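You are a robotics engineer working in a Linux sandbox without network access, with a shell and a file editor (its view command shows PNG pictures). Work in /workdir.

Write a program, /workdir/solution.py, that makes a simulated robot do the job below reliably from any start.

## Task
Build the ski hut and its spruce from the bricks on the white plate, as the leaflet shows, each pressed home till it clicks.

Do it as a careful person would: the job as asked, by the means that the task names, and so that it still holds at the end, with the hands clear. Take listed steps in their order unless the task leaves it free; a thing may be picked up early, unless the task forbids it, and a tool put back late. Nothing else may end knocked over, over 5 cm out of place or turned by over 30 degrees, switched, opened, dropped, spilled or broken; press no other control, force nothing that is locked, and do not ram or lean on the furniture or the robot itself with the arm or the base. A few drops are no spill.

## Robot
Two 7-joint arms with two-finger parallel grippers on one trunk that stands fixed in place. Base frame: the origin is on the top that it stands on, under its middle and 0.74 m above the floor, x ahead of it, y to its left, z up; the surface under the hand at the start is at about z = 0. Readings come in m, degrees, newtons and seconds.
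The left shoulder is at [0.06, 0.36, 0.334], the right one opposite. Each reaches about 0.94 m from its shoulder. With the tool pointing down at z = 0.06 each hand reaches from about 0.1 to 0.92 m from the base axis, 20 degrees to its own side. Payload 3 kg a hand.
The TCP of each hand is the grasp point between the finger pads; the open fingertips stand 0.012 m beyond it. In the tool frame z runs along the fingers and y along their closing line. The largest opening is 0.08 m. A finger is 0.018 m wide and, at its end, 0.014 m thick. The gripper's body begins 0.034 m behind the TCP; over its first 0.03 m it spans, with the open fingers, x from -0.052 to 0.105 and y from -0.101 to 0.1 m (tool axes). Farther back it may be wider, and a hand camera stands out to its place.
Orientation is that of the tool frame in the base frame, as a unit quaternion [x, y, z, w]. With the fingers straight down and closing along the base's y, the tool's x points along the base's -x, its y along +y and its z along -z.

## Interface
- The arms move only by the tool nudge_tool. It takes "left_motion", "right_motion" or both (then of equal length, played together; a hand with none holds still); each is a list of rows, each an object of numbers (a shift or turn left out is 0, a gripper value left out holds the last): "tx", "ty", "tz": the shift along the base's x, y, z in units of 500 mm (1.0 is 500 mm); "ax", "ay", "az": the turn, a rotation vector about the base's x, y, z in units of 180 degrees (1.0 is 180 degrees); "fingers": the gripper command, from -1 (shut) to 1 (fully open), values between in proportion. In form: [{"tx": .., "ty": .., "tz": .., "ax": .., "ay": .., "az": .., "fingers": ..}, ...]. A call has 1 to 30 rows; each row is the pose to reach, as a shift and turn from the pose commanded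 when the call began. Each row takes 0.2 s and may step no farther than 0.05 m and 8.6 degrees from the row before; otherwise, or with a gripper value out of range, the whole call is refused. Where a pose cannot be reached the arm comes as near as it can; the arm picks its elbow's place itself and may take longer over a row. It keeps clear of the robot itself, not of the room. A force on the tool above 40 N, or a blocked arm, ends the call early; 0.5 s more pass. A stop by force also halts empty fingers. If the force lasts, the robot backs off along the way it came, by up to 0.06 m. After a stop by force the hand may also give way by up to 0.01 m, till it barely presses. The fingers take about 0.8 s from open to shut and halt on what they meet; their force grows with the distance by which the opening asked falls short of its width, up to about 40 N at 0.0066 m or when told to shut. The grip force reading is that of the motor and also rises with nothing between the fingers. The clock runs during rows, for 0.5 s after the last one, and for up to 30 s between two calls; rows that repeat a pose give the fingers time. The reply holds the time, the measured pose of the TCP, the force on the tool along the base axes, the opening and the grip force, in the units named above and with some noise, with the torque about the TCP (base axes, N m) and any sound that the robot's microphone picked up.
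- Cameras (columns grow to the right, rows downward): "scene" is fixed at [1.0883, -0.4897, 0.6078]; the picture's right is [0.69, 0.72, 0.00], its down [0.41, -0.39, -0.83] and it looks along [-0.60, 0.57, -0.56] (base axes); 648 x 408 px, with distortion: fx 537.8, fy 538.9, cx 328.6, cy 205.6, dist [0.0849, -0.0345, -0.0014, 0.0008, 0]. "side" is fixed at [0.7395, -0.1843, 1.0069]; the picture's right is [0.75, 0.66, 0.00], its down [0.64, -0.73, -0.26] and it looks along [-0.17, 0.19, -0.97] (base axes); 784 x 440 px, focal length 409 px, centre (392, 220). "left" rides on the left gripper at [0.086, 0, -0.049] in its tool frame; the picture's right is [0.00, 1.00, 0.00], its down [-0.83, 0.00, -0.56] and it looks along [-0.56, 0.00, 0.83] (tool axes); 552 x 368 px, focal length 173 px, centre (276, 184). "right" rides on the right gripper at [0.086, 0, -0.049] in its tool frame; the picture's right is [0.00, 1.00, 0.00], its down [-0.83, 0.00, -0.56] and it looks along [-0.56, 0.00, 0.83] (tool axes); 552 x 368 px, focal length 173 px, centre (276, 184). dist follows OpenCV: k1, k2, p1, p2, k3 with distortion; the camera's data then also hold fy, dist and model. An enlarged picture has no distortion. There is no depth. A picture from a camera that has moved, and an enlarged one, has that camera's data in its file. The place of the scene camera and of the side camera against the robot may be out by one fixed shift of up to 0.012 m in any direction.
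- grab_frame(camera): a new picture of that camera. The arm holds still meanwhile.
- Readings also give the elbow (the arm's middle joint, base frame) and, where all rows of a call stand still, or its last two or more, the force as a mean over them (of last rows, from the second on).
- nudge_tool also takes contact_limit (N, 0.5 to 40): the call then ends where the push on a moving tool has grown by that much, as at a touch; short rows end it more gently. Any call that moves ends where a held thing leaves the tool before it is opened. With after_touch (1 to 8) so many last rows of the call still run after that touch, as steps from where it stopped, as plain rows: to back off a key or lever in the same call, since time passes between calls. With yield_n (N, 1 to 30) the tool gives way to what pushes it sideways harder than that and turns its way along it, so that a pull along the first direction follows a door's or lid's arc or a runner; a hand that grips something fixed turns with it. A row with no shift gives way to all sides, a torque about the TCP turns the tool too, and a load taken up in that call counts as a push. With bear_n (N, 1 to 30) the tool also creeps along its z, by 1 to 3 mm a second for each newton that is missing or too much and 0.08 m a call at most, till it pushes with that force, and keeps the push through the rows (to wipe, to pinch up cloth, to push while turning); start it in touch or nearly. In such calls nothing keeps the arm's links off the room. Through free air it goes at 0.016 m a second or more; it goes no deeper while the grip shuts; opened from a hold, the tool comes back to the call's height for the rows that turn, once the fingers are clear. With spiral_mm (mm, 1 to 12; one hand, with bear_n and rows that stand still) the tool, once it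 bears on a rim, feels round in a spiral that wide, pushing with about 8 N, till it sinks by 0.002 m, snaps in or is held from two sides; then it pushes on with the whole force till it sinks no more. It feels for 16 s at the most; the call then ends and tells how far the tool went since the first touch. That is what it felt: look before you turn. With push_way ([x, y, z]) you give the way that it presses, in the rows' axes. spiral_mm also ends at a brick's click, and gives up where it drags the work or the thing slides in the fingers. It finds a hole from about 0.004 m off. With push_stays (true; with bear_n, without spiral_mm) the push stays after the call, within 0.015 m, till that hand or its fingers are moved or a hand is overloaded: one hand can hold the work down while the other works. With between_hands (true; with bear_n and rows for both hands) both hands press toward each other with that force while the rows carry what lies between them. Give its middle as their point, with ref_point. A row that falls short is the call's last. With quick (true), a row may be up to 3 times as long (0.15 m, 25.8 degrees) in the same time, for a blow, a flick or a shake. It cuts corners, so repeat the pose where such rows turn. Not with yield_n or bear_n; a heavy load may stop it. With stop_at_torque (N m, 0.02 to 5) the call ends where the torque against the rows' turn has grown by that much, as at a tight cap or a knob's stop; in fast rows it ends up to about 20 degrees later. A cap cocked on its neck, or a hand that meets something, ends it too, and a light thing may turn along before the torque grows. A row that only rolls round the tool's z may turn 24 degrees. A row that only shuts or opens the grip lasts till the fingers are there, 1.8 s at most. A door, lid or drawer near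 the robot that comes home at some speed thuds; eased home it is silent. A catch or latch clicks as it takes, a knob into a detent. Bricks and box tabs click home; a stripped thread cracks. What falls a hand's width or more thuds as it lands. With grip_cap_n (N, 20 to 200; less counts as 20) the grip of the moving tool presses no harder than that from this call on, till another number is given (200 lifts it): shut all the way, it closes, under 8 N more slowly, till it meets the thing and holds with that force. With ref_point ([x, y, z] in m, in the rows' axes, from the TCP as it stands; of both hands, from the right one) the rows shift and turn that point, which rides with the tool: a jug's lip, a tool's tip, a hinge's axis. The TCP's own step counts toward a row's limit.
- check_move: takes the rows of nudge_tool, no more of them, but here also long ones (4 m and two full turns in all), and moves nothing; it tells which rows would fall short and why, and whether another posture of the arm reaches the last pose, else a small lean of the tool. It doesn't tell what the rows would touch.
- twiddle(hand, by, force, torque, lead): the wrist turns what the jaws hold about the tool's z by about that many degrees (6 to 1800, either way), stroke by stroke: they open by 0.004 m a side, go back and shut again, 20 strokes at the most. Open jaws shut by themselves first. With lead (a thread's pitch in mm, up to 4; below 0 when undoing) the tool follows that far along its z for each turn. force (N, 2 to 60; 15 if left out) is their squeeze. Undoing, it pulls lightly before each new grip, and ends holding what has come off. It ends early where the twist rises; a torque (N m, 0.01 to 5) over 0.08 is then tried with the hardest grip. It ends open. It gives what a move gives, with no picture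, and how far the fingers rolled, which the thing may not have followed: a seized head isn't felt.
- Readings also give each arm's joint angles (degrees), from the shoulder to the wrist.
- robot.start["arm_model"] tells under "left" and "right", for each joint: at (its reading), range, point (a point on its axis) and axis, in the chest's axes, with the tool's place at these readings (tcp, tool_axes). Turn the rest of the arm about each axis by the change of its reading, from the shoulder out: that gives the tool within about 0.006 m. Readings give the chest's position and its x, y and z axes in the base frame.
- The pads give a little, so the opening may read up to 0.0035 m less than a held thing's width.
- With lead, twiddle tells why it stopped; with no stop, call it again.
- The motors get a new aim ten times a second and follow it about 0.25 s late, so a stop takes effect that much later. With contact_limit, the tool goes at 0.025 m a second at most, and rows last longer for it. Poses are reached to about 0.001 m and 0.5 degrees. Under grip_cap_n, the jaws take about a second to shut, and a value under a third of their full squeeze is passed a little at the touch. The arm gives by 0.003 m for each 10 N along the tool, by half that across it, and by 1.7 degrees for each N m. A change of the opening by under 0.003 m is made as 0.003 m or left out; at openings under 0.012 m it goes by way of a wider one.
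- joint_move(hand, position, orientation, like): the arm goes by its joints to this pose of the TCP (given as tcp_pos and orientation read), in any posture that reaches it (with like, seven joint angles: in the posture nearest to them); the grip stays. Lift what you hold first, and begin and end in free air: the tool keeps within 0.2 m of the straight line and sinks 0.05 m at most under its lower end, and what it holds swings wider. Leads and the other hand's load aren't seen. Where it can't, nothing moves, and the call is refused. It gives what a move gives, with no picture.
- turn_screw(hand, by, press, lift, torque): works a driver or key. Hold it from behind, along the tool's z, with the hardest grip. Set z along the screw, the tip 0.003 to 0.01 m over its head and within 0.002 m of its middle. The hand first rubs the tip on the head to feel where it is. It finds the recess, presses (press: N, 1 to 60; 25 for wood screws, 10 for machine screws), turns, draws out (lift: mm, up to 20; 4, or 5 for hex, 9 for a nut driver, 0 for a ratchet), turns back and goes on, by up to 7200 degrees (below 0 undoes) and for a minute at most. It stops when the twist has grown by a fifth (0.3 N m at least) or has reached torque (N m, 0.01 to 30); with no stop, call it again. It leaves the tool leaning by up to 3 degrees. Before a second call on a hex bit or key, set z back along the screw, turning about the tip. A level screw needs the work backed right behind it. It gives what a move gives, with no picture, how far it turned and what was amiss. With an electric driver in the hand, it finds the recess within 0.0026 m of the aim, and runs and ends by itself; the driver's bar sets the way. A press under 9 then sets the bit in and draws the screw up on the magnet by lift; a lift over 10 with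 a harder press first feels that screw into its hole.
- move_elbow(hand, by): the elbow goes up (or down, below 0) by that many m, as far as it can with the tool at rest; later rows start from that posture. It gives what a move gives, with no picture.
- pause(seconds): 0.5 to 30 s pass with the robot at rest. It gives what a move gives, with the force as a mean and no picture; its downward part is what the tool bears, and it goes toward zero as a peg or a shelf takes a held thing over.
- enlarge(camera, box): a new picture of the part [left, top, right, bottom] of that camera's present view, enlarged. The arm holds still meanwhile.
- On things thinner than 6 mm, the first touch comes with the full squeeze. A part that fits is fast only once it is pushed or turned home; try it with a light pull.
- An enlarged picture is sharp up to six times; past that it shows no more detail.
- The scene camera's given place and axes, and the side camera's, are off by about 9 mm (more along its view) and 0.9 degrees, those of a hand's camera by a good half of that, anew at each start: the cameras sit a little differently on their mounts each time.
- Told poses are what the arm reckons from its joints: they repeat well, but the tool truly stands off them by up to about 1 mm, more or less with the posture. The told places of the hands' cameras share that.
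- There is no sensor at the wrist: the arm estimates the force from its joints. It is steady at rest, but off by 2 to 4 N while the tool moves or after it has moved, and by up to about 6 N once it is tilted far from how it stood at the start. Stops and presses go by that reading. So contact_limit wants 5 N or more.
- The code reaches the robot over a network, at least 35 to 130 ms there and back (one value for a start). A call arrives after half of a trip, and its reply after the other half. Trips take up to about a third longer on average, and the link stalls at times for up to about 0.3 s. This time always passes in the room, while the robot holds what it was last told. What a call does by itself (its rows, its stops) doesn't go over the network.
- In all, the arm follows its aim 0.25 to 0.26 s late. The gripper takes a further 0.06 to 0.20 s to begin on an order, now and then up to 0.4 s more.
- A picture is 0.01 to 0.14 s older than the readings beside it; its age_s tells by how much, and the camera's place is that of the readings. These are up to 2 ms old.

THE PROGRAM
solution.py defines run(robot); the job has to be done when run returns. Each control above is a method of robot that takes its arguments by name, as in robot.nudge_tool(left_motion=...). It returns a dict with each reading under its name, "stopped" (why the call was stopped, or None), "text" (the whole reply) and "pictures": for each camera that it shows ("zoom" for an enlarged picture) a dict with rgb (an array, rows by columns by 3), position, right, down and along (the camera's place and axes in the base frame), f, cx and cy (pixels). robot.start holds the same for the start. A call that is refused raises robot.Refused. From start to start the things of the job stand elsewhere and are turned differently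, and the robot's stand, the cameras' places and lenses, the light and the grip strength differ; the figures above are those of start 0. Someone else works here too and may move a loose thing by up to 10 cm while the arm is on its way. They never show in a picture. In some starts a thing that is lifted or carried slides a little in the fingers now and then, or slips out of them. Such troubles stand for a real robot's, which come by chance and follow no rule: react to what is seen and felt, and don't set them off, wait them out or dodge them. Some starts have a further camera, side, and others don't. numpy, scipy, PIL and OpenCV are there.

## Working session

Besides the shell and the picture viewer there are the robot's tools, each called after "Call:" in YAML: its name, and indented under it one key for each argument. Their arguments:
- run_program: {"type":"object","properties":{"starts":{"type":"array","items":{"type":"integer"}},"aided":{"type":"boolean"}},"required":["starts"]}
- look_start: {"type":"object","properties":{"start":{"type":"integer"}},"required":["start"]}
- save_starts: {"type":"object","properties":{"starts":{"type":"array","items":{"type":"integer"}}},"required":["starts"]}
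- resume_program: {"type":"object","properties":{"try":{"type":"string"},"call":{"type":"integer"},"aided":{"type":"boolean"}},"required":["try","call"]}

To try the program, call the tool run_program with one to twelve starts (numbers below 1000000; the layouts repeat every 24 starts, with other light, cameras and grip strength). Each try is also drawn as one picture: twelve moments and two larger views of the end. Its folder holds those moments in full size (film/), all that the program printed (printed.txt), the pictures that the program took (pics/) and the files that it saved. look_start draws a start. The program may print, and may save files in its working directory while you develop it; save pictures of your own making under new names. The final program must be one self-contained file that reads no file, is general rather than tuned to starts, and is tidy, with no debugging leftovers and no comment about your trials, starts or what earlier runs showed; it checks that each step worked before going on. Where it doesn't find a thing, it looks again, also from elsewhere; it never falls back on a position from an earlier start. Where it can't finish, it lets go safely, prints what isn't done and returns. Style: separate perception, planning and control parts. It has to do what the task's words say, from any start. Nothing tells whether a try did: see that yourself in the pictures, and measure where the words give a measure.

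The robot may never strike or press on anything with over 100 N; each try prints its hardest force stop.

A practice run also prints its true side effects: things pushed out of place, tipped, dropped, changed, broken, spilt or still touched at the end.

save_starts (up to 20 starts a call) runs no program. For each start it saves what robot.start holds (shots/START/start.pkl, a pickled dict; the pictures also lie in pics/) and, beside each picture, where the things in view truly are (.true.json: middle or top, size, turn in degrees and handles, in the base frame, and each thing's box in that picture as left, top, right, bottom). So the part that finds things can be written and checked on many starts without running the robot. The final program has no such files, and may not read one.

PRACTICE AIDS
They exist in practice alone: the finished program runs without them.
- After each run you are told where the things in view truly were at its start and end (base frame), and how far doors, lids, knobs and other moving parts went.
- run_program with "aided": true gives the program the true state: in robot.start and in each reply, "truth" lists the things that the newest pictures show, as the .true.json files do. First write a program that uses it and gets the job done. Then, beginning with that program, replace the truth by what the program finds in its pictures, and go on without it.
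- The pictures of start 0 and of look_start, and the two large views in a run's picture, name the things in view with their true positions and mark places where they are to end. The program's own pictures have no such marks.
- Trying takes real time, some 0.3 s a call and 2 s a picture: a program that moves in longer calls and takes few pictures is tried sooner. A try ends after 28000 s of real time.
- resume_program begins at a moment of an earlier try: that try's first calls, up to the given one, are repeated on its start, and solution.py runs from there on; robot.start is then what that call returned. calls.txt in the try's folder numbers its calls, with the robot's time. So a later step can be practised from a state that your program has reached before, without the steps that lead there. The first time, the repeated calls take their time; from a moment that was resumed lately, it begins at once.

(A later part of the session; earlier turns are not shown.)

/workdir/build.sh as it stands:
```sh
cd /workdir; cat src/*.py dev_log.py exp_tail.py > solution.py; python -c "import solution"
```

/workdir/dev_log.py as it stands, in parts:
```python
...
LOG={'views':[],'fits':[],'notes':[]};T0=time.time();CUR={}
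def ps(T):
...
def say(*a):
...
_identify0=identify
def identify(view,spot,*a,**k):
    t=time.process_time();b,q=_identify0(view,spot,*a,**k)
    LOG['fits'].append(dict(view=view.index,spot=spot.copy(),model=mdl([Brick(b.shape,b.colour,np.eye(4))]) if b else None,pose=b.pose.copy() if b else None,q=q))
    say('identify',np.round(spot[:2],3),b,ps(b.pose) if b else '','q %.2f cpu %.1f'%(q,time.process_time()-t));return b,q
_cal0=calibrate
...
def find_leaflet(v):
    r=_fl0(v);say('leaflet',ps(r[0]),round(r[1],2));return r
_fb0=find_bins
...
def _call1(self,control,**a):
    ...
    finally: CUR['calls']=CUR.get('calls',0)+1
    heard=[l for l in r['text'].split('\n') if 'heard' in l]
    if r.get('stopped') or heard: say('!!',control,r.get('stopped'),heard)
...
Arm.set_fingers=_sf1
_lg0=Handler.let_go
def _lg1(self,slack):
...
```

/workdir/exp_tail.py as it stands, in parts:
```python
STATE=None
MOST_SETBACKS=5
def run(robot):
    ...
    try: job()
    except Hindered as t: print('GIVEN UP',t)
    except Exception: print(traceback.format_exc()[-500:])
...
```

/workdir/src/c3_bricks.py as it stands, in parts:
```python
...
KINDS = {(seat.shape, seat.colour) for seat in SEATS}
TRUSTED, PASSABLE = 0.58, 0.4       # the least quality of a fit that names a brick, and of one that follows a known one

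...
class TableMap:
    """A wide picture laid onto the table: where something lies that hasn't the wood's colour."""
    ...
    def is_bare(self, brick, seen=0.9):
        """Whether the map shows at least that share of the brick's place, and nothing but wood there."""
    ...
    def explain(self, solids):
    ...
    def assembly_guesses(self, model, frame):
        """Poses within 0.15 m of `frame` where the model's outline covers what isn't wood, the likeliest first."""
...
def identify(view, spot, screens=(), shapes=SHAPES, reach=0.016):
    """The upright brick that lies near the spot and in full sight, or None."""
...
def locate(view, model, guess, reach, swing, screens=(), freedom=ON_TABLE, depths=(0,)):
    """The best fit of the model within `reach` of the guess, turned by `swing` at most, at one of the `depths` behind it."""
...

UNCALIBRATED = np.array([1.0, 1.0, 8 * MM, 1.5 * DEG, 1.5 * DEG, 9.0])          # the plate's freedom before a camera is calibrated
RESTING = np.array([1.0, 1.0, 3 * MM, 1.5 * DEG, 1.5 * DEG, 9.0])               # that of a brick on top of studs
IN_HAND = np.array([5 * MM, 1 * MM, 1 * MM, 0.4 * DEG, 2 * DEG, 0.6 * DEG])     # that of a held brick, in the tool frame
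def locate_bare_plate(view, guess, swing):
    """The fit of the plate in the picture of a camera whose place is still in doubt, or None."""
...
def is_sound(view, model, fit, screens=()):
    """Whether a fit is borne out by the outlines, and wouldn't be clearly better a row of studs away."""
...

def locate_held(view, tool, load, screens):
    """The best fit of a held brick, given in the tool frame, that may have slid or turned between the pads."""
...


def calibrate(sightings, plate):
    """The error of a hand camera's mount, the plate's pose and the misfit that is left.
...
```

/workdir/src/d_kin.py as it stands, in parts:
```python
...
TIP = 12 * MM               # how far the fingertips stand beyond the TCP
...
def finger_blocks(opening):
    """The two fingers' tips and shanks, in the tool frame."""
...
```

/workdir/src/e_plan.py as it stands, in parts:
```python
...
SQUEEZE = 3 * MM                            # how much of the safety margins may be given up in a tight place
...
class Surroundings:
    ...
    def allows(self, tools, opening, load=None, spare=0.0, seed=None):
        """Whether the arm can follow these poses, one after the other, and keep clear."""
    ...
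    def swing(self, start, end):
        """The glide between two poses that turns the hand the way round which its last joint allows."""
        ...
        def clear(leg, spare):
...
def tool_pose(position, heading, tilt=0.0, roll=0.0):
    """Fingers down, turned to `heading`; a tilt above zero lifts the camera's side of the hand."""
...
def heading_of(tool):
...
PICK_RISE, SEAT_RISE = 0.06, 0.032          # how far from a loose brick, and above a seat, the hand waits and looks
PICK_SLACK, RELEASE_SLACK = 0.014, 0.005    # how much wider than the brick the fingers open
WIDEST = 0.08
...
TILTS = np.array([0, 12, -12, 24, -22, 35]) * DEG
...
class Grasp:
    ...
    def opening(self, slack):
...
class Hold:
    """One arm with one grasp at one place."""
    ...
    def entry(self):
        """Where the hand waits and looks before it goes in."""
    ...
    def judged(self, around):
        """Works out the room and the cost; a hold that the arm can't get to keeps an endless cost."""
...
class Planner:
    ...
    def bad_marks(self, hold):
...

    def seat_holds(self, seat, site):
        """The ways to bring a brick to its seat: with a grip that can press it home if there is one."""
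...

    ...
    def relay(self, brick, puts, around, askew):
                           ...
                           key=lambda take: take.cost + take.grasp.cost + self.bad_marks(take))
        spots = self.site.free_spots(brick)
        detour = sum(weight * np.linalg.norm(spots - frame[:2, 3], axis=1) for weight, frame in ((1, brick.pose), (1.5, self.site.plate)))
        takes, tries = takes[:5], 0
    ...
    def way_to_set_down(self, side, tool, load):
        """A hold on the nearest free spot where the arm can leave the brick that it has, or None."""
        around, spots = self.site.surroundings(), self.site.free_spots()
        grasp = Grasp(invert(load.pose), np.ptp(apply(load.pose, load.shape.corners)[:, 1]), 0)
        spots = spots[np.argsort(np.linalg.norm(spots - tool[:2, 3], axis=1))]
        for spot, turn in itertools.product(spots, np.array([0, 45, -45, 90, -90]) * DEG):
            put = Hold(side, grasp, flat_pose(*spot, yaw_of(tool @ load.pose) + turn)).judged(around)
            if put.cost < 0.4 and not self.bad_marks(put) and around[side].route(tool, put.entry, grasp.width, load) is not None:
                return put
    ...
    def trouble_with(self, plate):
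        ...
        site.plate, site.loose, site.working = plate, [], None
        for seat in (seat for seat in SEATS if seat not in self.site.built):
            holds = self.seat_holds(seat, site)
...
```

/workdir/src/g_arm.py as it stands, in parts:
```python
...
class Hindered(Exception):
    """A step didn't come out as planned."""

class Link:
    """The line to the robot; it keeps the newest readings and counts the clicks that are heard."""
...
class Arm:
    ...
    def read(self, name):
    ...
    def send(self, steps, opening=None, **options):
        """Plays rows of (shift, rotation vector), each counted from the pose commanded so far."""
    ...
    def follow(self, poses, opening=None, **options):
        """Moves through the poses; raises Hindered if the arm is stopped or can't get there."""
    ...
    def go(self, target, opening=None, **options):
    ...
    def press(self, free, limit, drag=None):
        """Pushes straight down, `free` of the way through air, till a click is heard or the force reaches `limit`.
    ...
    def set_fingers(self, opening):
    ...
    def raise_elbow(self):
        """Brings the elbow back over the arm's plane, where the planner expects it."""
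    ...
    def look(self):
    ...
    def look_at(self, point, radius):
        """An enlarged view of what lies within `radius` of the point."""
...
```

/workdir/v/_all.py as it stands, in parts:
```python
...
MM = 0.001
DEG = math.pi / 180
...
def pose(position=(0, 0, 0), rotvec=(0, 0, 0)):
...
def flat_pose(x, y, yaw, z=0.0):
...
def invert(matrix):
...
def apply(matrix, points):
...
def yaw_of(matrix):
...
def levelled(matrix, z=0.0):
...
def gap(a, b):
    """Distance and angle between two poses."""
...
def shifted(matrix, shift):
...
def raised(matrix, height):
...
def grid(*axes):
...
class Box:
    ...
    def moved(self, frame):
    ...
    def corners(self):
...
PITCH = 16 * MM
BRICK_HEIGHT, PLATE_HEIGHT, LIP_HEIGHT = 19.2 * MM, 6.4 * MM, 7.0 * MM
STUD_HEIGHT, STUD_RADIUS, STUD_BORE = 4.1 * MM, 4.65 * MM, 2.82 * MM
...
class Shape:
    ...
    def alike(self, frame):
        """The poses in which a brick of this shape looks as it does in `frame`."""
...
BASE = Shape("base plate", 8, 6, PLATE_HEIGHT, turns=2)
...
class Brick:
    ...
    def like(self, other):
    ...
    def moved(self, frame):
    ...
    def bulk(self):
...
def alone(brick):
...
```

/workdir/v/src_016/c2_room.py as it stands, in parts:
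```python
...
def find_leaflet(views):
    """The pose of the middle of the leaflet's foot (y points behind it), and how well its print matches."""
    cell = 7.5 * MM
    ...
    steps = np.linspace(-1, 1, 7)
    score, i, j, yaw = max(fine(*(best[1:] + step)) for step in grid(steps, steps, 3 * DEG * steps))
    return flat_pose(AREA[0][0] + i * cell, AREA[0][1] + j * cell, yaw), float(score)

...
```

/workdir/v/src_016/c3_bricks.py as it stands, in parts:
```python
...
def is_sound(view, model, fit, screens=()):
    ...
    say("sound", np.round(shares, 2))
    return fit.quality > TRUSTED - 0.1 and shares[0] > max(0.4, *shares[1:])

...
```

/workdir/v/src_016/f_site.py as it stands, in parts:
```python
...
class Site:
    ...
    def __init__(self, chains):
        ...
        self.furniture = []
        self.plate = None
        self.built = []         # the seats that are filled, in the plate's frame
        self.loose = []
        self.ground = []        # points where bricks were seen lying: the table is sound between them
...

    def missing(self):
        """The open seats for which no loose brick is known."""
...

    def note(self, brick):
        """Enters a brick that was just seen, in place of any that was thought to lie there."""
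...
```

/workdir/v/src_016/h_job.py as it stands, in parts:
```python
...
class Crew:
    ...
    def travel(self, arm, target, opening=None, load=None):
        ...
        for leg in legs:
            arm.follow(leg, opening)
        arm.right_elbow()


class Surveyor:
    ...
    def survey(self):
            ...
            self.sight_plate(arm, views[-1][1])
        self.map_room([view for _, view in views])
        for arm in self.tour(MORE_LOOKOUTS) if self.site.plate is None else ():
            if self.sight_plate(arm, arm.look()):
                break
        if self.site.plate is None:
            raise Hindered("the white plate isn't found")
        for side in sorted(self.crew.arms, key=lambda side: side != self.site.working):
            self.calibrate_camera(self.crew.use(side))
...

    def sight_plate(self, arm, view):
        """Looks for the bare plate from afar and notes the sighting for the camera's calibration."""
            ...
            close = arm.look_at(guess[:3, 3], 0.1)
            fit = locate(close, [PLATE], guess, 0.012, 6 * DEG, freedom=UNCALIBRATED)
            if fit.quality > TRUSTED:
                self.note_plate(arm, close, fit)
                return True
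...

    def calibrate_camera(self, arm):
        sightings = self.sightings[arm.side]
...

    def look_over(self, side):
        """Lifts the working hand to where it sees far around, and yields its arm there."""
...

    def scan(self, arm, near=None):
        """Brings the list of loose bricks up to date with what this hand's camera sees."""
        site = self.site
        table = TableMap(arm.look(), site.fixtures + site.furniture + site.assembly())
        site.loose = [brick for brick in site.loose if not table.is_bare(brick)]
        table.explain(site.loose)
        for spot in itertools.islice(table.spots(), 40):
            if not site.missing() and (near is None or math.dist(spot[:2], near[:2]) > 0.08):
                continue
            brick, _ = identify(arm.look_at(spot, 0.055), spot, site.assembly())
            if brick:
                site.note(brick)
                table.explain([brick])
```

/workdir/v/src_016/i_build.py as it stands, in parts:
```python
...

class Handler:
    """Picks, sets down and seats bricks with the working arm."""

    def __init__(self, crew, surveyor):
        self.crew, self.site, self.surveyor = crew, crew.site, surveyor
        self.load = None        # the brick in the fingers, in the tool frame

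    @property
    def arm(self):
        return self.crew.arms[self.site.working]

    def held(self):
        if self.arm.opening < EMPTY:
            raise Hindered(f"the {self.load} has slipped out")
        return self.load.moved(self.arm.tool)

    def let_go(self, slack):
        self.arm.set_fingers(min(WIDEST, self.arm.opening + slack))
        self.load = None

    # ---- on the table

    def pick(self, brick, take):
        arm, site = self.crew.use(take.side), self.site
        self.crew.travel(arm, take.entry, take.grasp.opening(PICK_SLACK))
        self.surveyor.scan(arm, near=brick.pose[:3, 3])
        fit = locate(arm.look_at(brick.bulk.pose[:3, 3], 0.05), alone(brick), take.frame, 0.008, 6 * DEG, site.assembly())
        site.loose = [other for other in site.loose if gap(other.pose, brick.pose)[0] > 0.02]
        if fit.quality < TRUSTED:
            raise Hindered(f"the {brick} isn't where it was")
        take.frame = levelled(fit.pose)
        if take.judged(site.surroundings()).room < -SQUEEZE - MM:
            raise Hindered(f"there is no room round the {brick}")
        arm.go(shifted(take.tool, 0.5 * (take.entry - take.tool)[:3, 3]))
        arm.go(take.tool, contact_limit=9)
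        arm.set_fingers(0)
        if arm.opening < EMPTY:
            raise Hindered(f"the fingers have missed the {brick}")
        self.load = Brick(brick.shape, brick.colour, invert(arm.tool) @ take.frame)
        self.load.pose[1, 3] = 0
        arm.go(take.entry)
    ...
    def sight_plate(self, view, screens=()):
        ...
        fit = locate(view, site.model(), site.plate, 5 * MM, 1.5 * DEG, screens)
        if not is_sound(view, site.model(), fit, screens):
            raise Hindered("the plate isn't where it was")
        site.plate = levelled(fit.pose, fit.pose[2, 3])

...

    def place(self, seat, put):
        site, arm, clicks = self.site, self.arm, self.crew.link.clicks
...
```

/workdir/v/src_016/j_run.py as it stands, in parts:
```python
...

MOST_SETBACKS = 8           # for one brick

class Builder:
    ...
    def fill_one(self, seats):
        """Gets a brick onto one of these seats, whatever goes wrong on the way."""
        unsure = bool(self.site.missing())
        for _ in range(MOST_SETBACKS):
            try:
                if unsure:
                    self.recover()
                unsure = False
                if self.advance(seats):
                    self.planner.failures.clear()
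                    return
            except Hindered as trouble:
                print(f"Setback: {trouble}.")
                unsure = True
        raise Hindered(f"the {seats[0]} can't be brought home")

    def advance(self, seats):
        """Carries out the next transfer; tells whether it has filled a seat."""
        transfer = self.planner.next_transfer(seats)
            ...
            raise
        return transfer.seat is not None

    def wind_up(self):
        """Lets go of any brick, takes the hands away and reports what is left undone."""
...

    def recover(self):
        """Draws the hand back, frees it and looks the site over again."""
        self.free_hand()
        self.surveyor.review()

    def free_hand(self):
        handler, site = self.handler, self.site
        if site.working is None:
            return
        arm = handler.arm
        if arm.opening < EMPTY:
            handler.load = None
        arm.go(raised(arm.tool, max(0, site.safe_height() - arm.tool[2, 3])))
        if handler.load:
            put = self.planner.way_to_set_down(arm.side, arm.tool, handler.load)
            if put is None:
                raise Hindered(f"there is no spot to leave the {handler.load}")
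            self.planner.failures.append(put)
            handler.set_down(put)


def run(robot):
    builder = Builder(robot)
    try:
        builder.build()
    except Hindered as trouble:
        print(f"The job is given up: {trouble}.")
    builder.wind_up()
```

```bash
cd /workdir && python - <<'E'
import re
def sub(f,a,b,n=1):
    s=open(f).read();assert a in s,(f,a);open(f,'w').write(s.replace(a,b,n))
def between(f,a,b,new):
    s=open(f).read();i=s.index(a);j=s.index(b,i) if b else len(s);open(f,'w').write(s[:i]+new+s[j:])

f='src/f_site.py'
sub(f,'''        self.plate = None
''','''        self.plate = None
        self.plate_in_doubt = False
''')
between(f,'    def missing(self)','    def note(self','''    def surplus(self, brick):
        """By how many the known loose bricks of this kind outnumber its open seats."""
        return sum(brick.like(other) for other in self.loose) - sum(brick.like(seat) for seat in self.open_seats())

    def open_seats(self):
        return [seat for seat in SEATS if seat not in self.built]

    def missing(self):
        """The open seats of a kind of which too few loose bricks are known."""
        return [seat for seat in self.open_seats() if self.surplus(seat) < 0]

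    def within_reach(self, point):
        return any(math.dist(point[:2], chain.shoulder[:2]) < 0.95 for chain in self.chains.values())

''')
sub('src/e_plan.py','for seat in (seat for seat in SEATS if seat not in self.site.built):','for seat in self.site.open_seats():')

f='src/h_job.py'
sub(f,'''UNCALIBRATED = np.array([1.0, 1.0, 8 * MM, 1.5 * DEG, 1.5 * DEG, 9.0])
''','')
sub(f,'''            arm.follow(leg, opening)
        arm.right_elbow()
''','''            arm.follow(leg, opening)
            arm.raise_elbow()
''')
sub(f,'''        self.map_room([view for _, view in views])

    def map_room(self, views):
        foot, score = find_leaflet(views)
''','''        self.map_room([view for _, view in views])
        if self.site.missing():
            self.review()

    def map_room(self, views):
        foot = find_leaflet(views)
''')
sub('src/c2_room.py','''    """The pose of the middle of the leaflet's foot (y points behind it), and how well its print matches."""''','''    """The pose of the middle of the leaflet's foot (y points behind it), found by the pattern of its print."""''')
sub('src/c2_room.py','''    score, i, j, yaw = max(''','''    _, i, j, yaw = max(''')
sub('src/c2_room.py',''' + j * cell, yaw), float(score)''',''' + j * cell, yaw)''')
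sub(f,'''            fit = locate(close, [PLATE], guess, 0.012, 6 * DEG, freedom=UNCALIBRATED)
            if fit.quality > TRUSTED:
''','''            fit = locate_bare_plate(close, guess, 6 * DEG)
            if fit:
''')
between(f,'    def calibrate_camera','    def look_over','''    def sight_plate_closely(self, arm):
        """Sights the plate from each calibration pose; gives the misfit of the calibration that follows."""
        sightings, count = self.sightings[arm.side], 0
        for tool in self.calibration_poses(arm):
            try:
                self.crew.travel(arm, tool, WIDEST)
            except Hindered as trouble:
                print(f"A look at the plate is left out: {trouble}.")
                continue
            if sightings:
                arm.correction, self.site.plate, _ = calibrate(sightings, self.site.plate)
            view = arm.look_at(self.site.plate[:3, 3], 0.085)
            fit = locate_bare_plate(view, self.site.plate, 2 * DEG)
            if fit:
                self.note_plate(arm, view, fit)
                count += 1
        if count < 2:
            return math.inf
        arm.correction, self.site.plate, misfit = calibrate(sightings, self.site.plate)
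        return misfit

    def calibrate_camera(self, arm):
        """Measures how the camera sits on its mount; begins anew if the sightings don't agree."""
        for tolerance in (0.5 * MM, 0.7 * MM, 1.2 * MM, 2 * MM):
            if self.sight_plate_closely(arm) < tolerance:
                return
            self.sightings[arm.side].clear()
            arm.correction = np.eye(4)
            for _ in self.tour(LOOKOUTS + MORE_LOOKOUTS, [arm.side]):
                if self.sight_plate(arm, arm.look()):
                    break
        raise Hindered(f"the {arm.side} camera can't be calibrated on the plate")

    def track_plate(self, arm):
        """Finds the plate with what is built on it, also if it was pushed away."""
        site, wide = self.site, arm.look()
        if not wide.shows(site.plate[:3, 3], border=25):
            return
        view = arm.look_at(site.plate[:3, 3], 0.1)
        fit = locate(view, site.model(), site.plate, 6 * MM, 2 * DEG)
        if not is_sound(view, site.model(), fit):
            guesses = TableMap(wide, site.fixtures + site.furniture).assembly_guesses(site.model(), site.plate)[:4]
            view = arm.look_at(guesses[0][:3, 3], 0.11)
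            fit = max((locate(view, site.model(), guess, 0.018, 7 * DEG) for guess in guesses), key=lambda fit: fit.quality)
            if not is_sound(view, site.model(), fit):
                return
        frames = [fit.pose] if site.built else BASE.alike(fit.pose)
        site.plate = levelled(min(frames, key=lambda frame: gap(frame, site.plate)[1]))
        site.plate_in_doubt = False

    def review(self):
        """Looks the site over again, from as many places as it takes to find the plate and all the bricks."""
        site = self.site
        for arm in itertools.chain(self.look_over(site.working), self.tour(LOOKOUTS), self.tour(MORE_LOOKOUTS)):
            if site.plate_in_doubt:
                self.track_plate(arm)
            self.scan(arm)
            if not site.plate_in_doubt and not site.missing():
                return
        if site.plate_in_doubt:
            raise Hindered("the white plate isn't found")

''')
between(f,'    def scan(self',None,'''    def scan(self, arm, near=None):
        """Brings the list of loose bricks up to date with what this hand's camera sees."""
        site = self.site
        table = TableMap(arm.look(), site.fixtures + site.furniture + site.assembly())
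        site.loose = [brick for brick in site.loose if not table.is_bare(brick)]
        table.explain([brick for brick in site.loose if site.surplus(brick) <= 0])
        for spot in itertools.islice(filter(site.within_reach, table.spots()), 40):
            if site.missing() or near is not None and math.dist(spot[:2], near[:2]) < 0.08:
                brick = identify(arm.look_at(spot, 0.065), spot, site.assembly())
                if brick:
                    site.note(brick)
                    table.explain([brick])


''')

f='src/i_build.py'
between(f,'class Handler','    def sight_plate(self','''class Handler:
    """Picks, sets down and seats bricks with the working arm."""

    def __init__(self, crew, surveyor):
        self.crew, self.site, self.surveyor = crew, crew.site, surveyor
        self.load = None        # the brick in the fingers, in the tool frame
        self.way_out = None     # the pose to draw back to while the hand is down among things

    @property
    def arm(self):
        return self.crew.arms[self.site.working]

    def held(self):
        if self.arm.opening < EMPTY:
            raise Hindered(f"the {self.load} has slipped out")
        return self.load.moved(self.arm.tool)

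    def let_go(self, slack):
        self.arm.set_fingers(min(WIDEST, self.arm.opening + slack))
        self.load = None

    def draw_back(self):
        way_out, self.way_out = self.way_out, None
        if way_out is not None:
            self.arm.go(way_out)

    def carry_over(self, put):
        """Carries the brick to over its place, high enough to be clear of whatever may stand there now."""
        over = raised(put.entry, max(0, self.site.safe_height() - put.entry[2, 3]))
        self.crew.travel(self.arm, over, load=self.load)

    # ---- on the table

    def find_again(self, brick):
        """Looks at a loose brick from close by and gives it as it lies now."""
        site, middle = self.site, brick.bulk.pose[:3, 3]
        seen = identify(self.arm.look_at(middle, 0.06), middle, site.assembly())
        site.loose = [other for other in site.loose if gap(other.pose, brick.pose)[0] > 0.02]
        if seen:
            site.note(seen)
        if not seen or not seen.like(brick):
            raise Hindered(f"the {brick} isn't where it was")
        return seen

    def pick(self, brick, take):
        arm, site = self.crew.use(take.side), self.site
        self.crew.travel(arm, take.entry, take.grasp.opening(PICK_SLACK))
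        self.surveyor.scan(arm, near=brick.pose[:3, 3])
        brick = self.find_again(brick)
        frame = min(brick.shape.alike(brick.pose), key=lambda frame: gap(frame, take.frame)[1])
        if np.any(np.greater(gap(frame, take.frame), (0.012, 12 * DEG))):
            raise Hindered(f"the {brick} has been moved")
        take.frame = frame
        if take.judged(site.surroundings(without=brick)).room < -SQUEEZE - MM:
            raise Hindered(f"there is no room round the {brick}")
        self.way_out = take.entry
        arm.go(shifted(take.tool, 0.55 * (take.entry - take.tool)[:3, 3]))
        fit = refine(arm.look_at(brick.bulk.pose[:3, 3], 0.05), alone(brick), take.frame, site.assembly())
        site.loose.remove(brick)
        if fit.quality < PASSABLE or gap(fit.pose, take.frame)[0] > 2.5 * MM:
            raise Hindered(f"the {brick} has been moved")
        arm.go(take.tool, contact_limit=9)
        arm.set_fingers(0)
        if arm.opening < EMPTY:
            raise Hindered(f"the fingers have missed the {brick}")
        self.load = Brick(brick.shape, brick.colour, invert(arm.tool) @ take.frame)
        self.load.pose[1, 3] = 0
        self.draw_back()

    def lower(self, depth):
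        """Goes straight down by `depth` at most, till the brick or the hand touches."""
        rows = math.ceil(depth / (6 * MM))
        self.arm.send([((0, 0, -depth * (k + 1) / rows), (0, 0, 0)) for k in range(rows)], contact_limit=7)

    def set_down(self, put):
        arm, load = self.arm, self.load
        self.carry_over(put)
        if not TableMap(arm.look(), [self.held()]).is_bare(Brick(load.shape, "", put.frame), seen=0.3):
            raise Hindered("the spot for the brick isn't free")
        arm.go(put.entry)
        self.way_out = put.entry
        lowest = apply(put.tool @ load.pose, load.shape.corners)[:, 2].min()
        arm.go(raised(put.tool, 0.016 - lowest))
        self.lower(0.016)
        brick = self.held()
        self.let_go(PICK_SLACK)
        self.draw_back()
        self.find_again(brick)

    # ---- on the plate

''')
sub(f,'''        if not is_sound(view, site.model(), fit, screens):
            raise''','''        if not is_sound(view, site.model(), fit, screens):
            site.plate_in_doubt = True
            raise''')
sub(f,'TRUSTED - 0.1','PASSABLE',9)
between(f,'    def place(self',None,'''    def least_hover(self, seat, slack):
        """How far over its seat the brick, as it is held now, must be let go for the hand to keep clear."""
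        around = self.site.surroundings()[self.arm.side]
        for height in (0, *np.arange(STUD_HEIGHT + 2 * MM, BRICK_HEIGHT, 0.5 * MM)):
            if around.allows([self.aim(seat, height)], self.arm.opening + slack, spare=0.2 * MM if height else -0.6 * MM):
                return height
        raise Hindered(f"the {self.load} isn't held so that it can go to its seat")

    def place(self, seat, put):
        """Brings the held brick to its seat and presses it home."""
        site, arm, clicks = self.site, self.arm, self.crew.link.clicks
        self.carry_over(put)
        self.sight(seat, 0.06 + 0.6 * gap(arm.tool, put.tool)[0])
        height = self.least_hover(seat, RELEASE_SLACK) or STUD_HEIGHT + 2 * MM
        arm.go(self.aim(seat, BRICK_HEIGHT + STUD_HEIGHT + 4 * MM, 2 * MM))
        self.way_out = raised(arm.tool, 0.01)
        arm.go(self.aim(seat, height + 3 * MM, 2 * MM), contact_limit=9)
        pressed = False
        try:
            self.sight(seat)
            hover = self.least_hover(seat, RELEASE_SLACK)
            hanging = self.align(seat, hover or STUD_HEIGHT + 2 * MM)
            pressed = not hover
            if pressed:
                self.press_held(seat, hanging)
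        except Hindered as trouble:
            if not pressed and arm.opening > EMPTY:
                raise
            print(f"The {seat} is left on its seat: {trouble}.")
        self.let_go(RELEASE_SLACK)
        self.way_out = raised(arm.tool, SEAT_RISE)
        self.draw_back()
        self.press_home(seat, clicks)

    def press_held(self, seat, hanging):
        """Presses the held brick down; while it only stands on the studs, lines it up anew and tries again."""
        clicks = self.crew.link.clicks
        for attempt in range(3):
            if attempt:
                hanging = self.align(seat, STUD_HEIGHT + 2 * MM)
            self.arm.press(hanging - STUD_HEIGHT, PRESS_LIMIT, np.zeros(3) if attempt else None)
            if self.crew.link.clicks > clicks or self.sight(seat)[2, 3] < SUNK:
                return

    def press_home(self, seat, clicks):
        """Presses on a brick that rests over its seat till more than so many clicks are heard, and checks its place."""
        site, arm = self.site, self.arm
        for attempt in range(6):
            if self.crew.link.clicks == clicks:
                self.press_from_above(seat, attempt)
        if self.crew.link.clicks == clicks:
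            raise Hindered(f"the {seat} hasn't clicked")
        site.built.append(seat)
        view = arm.look_at(apply(site.plate, seat.pose[:3, 3]), 0.07)
        self.sight_plate(view)
        if not stands_there(view, seat.moved(site.plate), site.assembly()[:-1]):
            site.built.remove(seat)
            raise Spoilt(f"the {seat} has clicked into a wrong place")

    def pressing_pose(self, point):
        """A pose of the hand, as upright as the place allows, with the end of the shut fingers on the point."""
        around, heading = self.site.surroundings()[self.arm.side], heading_of(self.arm.tool)
        for tilt, turn in itertools.product(TILTS, np.array([0, 30, -30, 90, -90, 180]) * DEG):
            tool = tool_pose(point, heading + turn, tilt) @ pose((0.009 * np.sign(tilt), 0, -TIP))
            if around.allows([tool, *around.swing(raised(tool, 0.02), self.arm.tool)], 0):
                return tool
        raise Hindered("the hand can't get at the brick to press it")

    def press_from_above(self, seat, attempt):
        """Presses a brick that rests over its seat with the shut fingers, drawing it into line as they touch it."""
        site, arm = self.site, self.arm
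        view = arm.look_at(apply(site.plate, seat.bulk.pose[:3, 3]), 0.055)
        fit = locate(view, alone(seat), site.plate @ raised(seat.pose, 0.7 * STUD_HEIGHT), 5 * MM, 6 * DEG, site.assembly(), RESTING)
        self.sight_plate(view, [Brick(seat.shape, seat.colour, fit.pose)])
        home = site.plate @ seat.pose
        offset, drag = invert(home) @ fit.pose, None
        if fit.quality < PASSABLE or stray(seat.shape, offset) > 7 * MM:
            raise Hindered(f"the {seat} isn't over its seat")
        spot = seat.shape.studs.mean(0)
        if attempt or stray(seat.shape, offset) > 0.8 * MM:
            drag = np.append((1.3 + 0.3 * attempt) * (apply(home, spot) - apply(fit.pose, spot))[:2], -yaw_of(offset))
        tool = self.pressing_pose(apply(fit.pose, spot) + (0, 0, STUD_HEIGHT + 2 * MM))
        arm.follow(self.site.surroundings()[arm.side].swing(arm.tool, raised(tool, 0.014)), 0)
        arm.set_fingers(0)
        self.way_out = raised(tool, 0.025)
        arm.go(tool)
        arm.press(2 * MM, PRESS_LIMIT, drag)
        self.draw_back()
        arm.set_fingers(0.04)


''')
sub('src/g_arm.py','''class Link:''','''class Spoilt(Exception):
    """Something has gone wrong that the robot can't put right."""


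class Link:''')
sub('src/c3_bricks.py','''def locate_held(''','''def stands_there(view, brick, screens):
    """Whether the picture bears the brick out about as well where it is as anywhere a row of studs away."""
    def evidence(frame):
        wire = Wire.of(alone(brick), frame, view, screens)
        return (support_of(view, wire, frame) - PASSABLE).sum()

    own, *rivals = (evidence(brick.pose @ pose(step)) for step in grid((0, -PITCH, PITCH), (0, -PITCH, PITCH), [0]))
    return max(rivals) < 1.5 * max(own, 0) + 15


def locate_held(''')

f='src/j_run.py'
sub(f,'MOST_SETBACKS = 8 ','MOST_SETBACKS = 10')
sub(f,'unsure = bool(self.site.missing())','unsure = False')
sub(f,'''        for _ in range(MOST_SETBACKS):
            try:
                if unsure:
                    self.recover()
                unsure = False
                if self.advance(seats):
                    self.planner.failures.clear()
                    return
            except Hindered as trouble:
                print(f"Setback: {trouble}.")
                unsure = True
        raise''','''        for _ in range(MOST_SETBACKS):
            try:
                if unsure:
                    self.recover()
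                unsure = False
                if not any(seat in self.site.built for seat in seats):
                    self.advance(seats)
            except Hindered as trouble:
                print(f"Setback: {trouble}.")
                unsure = True
            if not unsure and any(seat in self.site.built for seat in seats):
                self.planner.failures.clear()
                return
        raise''')
sub(f,'''        """Carries out the next transfer; tells whether it has filled a seat."""''','''        """Carries out the next transfer."""''')
sub(f,'''        return transfer.seat is not None
''','')
between(f,'    def wind_up',None,'''    def recover(self):
        """Draws the hand back, frees it and looks the site over again."""
        self.free_hand()
        self.surveyor.review()

    def free_hand(self):
        handler, site = self.handler, self.site
        if site.working is None:
            return
        arm = handler.arm
        if handler.load:
            arm.set_fingers(0)
        if arm.opening < EMPTY:
            handler.load = None
        handler.draw_back()
        if handler.load:
            put = self.planner.way_to_set_down(arm.side, arm.tool, handler.load)
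            if put is None:
                raise Hindered(f"there is no spot to leave the {handler.load}")
            self.planner.failures.append(put)
            handler.set_down(put)

    def leave_load(self):
        """The last resort for a brick that is still held: it is lowered onto what is below and let go."""
        handler = self.handler
        if handler.load:
            handler.way_out = handler.arm.tool
            for _ in range(3):
                handler.lower(min(0.15, handler.arm.tool[2, 3]))
            handler.let_go(PICK_SLACK)
            handler.draw_back()

    def wind_up(self):
        """Lets go of any brick, takes the hands away and reports what is left undone."""
        for step in (self.free_hand, self.free_hand, self.leave_load, self.crew.park):
            try:
                step()
            except Hindered as trouble:
                print(f"While winding up: {trouble}.")
        undone = ", ".join(map(str, self.site.open_seats()))
        print(f"Not built in: {undone}." if undone else "The hut and the spruce are built; every brick has clicked home.")


def run(robot):
    builder = Builder(robot)
    try:
        builder.build()
    except (Hindered, Spoilt) as trouble:
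        print(f"The job is given up: {trouble}.")
    builder.wind_up()
''')
sub('src/e_plan.py','''            put = Hold(side, grasp, flat_pose(*spot, yaw_of(tool @ load.pose) + turn)).judged(around)
            if put.cost < 0.4 and not self.bad_marks(put) and around''','''            put = Hold(side, grasp, flat_pose(*spot, yaw_of(tool @ load.pose) + turn)).judged(around)
            if put.cost < 0.4 and around''')
sub('src/e_plan.py','''        around, spots = self.site.surroundings(), self.site.free_spots()
''','''        around, spots = self.site.surroundings(), self.untried_spots()
''')
sub('src/e_plan.py','''        spots = self.site.free_spots(brick)
''','''        spots = self.untried_spots(brick)
''')
sub('src/e_plan.py','''    def seat_holds(self''','''    def untried_spots(self, without=None):
        spots = self.site.free_spots(without)
        for hold in self.failures:
            spots = spots[np.linalg.norm(spots - hold.frame[:2, 3], axis=1) > 0.04]
        return spots

    def seat_holds(self''')

f='dev_log.py'
sub(f,'b,q=_identify0(view,spot,*a,**k)','b=_identify0(view,spot,*a,**k);q=0')
sub(f,''''q %.2f cpu %.1f'%(q,time.process_time()-t));return b,q''',''''cpu %.1f'%(time.process_time()-t));return b''')
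sub(f,"say('leaflet',ps(r[0]),round(r[1],2))","say('leaflet',ps(r))")
between(f,'_lg0=Handler.let_go',None,'''_pr0=Arm.press
def _pr1(self,free,limit,drag=None):
    s=self.tool;F=[];send=self.send
    def spy(*a,**k):
        r=send(*a,**k);F.append('%.1f/%.0f'%((self.tool[2,3]-s[2,3])*1e3,self.read('wrist_force')[2]));return r
    self.send=spy
    try: _pr0(self,free,limit,drag)
    finally: del self.send;say('press',None if drag is None else np.round(drag*(1e3,1e3,1/DEG),1),' '.join(F))
Arm.press=_pr1
_lhv0=Handler.least_hover
def _lhv1(self,*a):
    h=_lhv0(self,*a)
    if h: say('hover %.1f'%(h*1e3))
    return h
Handler.least_hover=_lhv1
_pp0=Handler.pressing_pose
def _pp1(self,p):
    say('rests',ps(invert(self.site.plate@CUR['seat'].pose)@[f for f in LOG['fits'] if len(f['model'] or ())==1 and f['model'][0][0]!='base plate'][-1]['pose']));return _pp0(self,p)
Handler.pressing_pose=_pp1
_pf0=Handler.press_from_above
def _pf1(self,seat,attempt):
    CUR['seat']=seat;_pf0(self,seat,attempt)
Handler.press_from_above=_pf1
_wr0=Arm.within_reach
def _wr1(self,poses,opening):
    r=_wr0(self,poses,opening)
    if len(r)<len(poses): say('SHORT',len(r),len(poses),np.round(self.read('joint angles')).astype(int).tolist(),CUR['text'][:200])
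    return r
Arm.within_reach=_wr1
''')
sub(f,'''    heard=[l''','''    CUR['text']=r['text']
    if control=='move_elbow': say('elbow')
    heard=[l''')
sub('exp_tail.py','MOST_SETBACKS=5','MOST_SETBACKS=6')
sub('exp_tail.py','except Hindered as t: print','except (Hindered,Spoilt) as t: print')
E
cat > nt.sh <<'E'
# brief notes: sh nt.sh RUN
grep -v "travel\|held\|locate\|identify\|sound" $(ls -d /workdir/runs/$1* | head -1)/notes.txt | cut -c1-170
E
sh build.sh; python -m pyflakes src/*.py 2>/dev/null | head -3; python - <<'E'
import sys;sys.path.insert(0,'/workdir')
from dv import *
for tilt in (0,24,-22):
    t=tool_pose((0,0,0),0.3,tilt*DEG)@pose((0.009*np.sign(tilt),0,-TIP))
    print(tilt,apply(t,finger_blocks(0)[0].corners())[:,2].min())
E
```

```text
0 -1.734723475976807e-18
24 0.0
-22 0.0
```

```bash
cd /workdir && python - <<'E'
def sub(f,a,b,n=1):
    s=open(f).read();assert a in s,(f,a);open(f,'w').write(s.replace(a,b,n))
sub('src/i_build.py','''        """Goes straight down by `depth` at most, till the brick or the hand touches."""
        rows = math.ceil(depth / (6 * MM))
        self.arm.send([((0, 0, -depth * (k + 1) / rows), (0, 0, 0)) for k in range(rows)], contact_limit=7)
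''','''        """Goes straight down by `depth` at most; tells whether the brick or the hand has touched before."""
        rows = math.ceil(depth / (6 * MM))
        return bool(self.arm.send([((0, 0, -depth * (k + 1) / rows), (0, 0, 0)) for k in range(rows)], contact_limit=7)["stopped"])
''')
sub('src/j_run.py','''            for _ in range(3):
                handler.lower(min(0.15, handler.arm.tool[2, 3]))
''','''            any(handler.lower(0.1) for _ in range(5))
''')
E
sh build.sh
```

```text
(no output)
```

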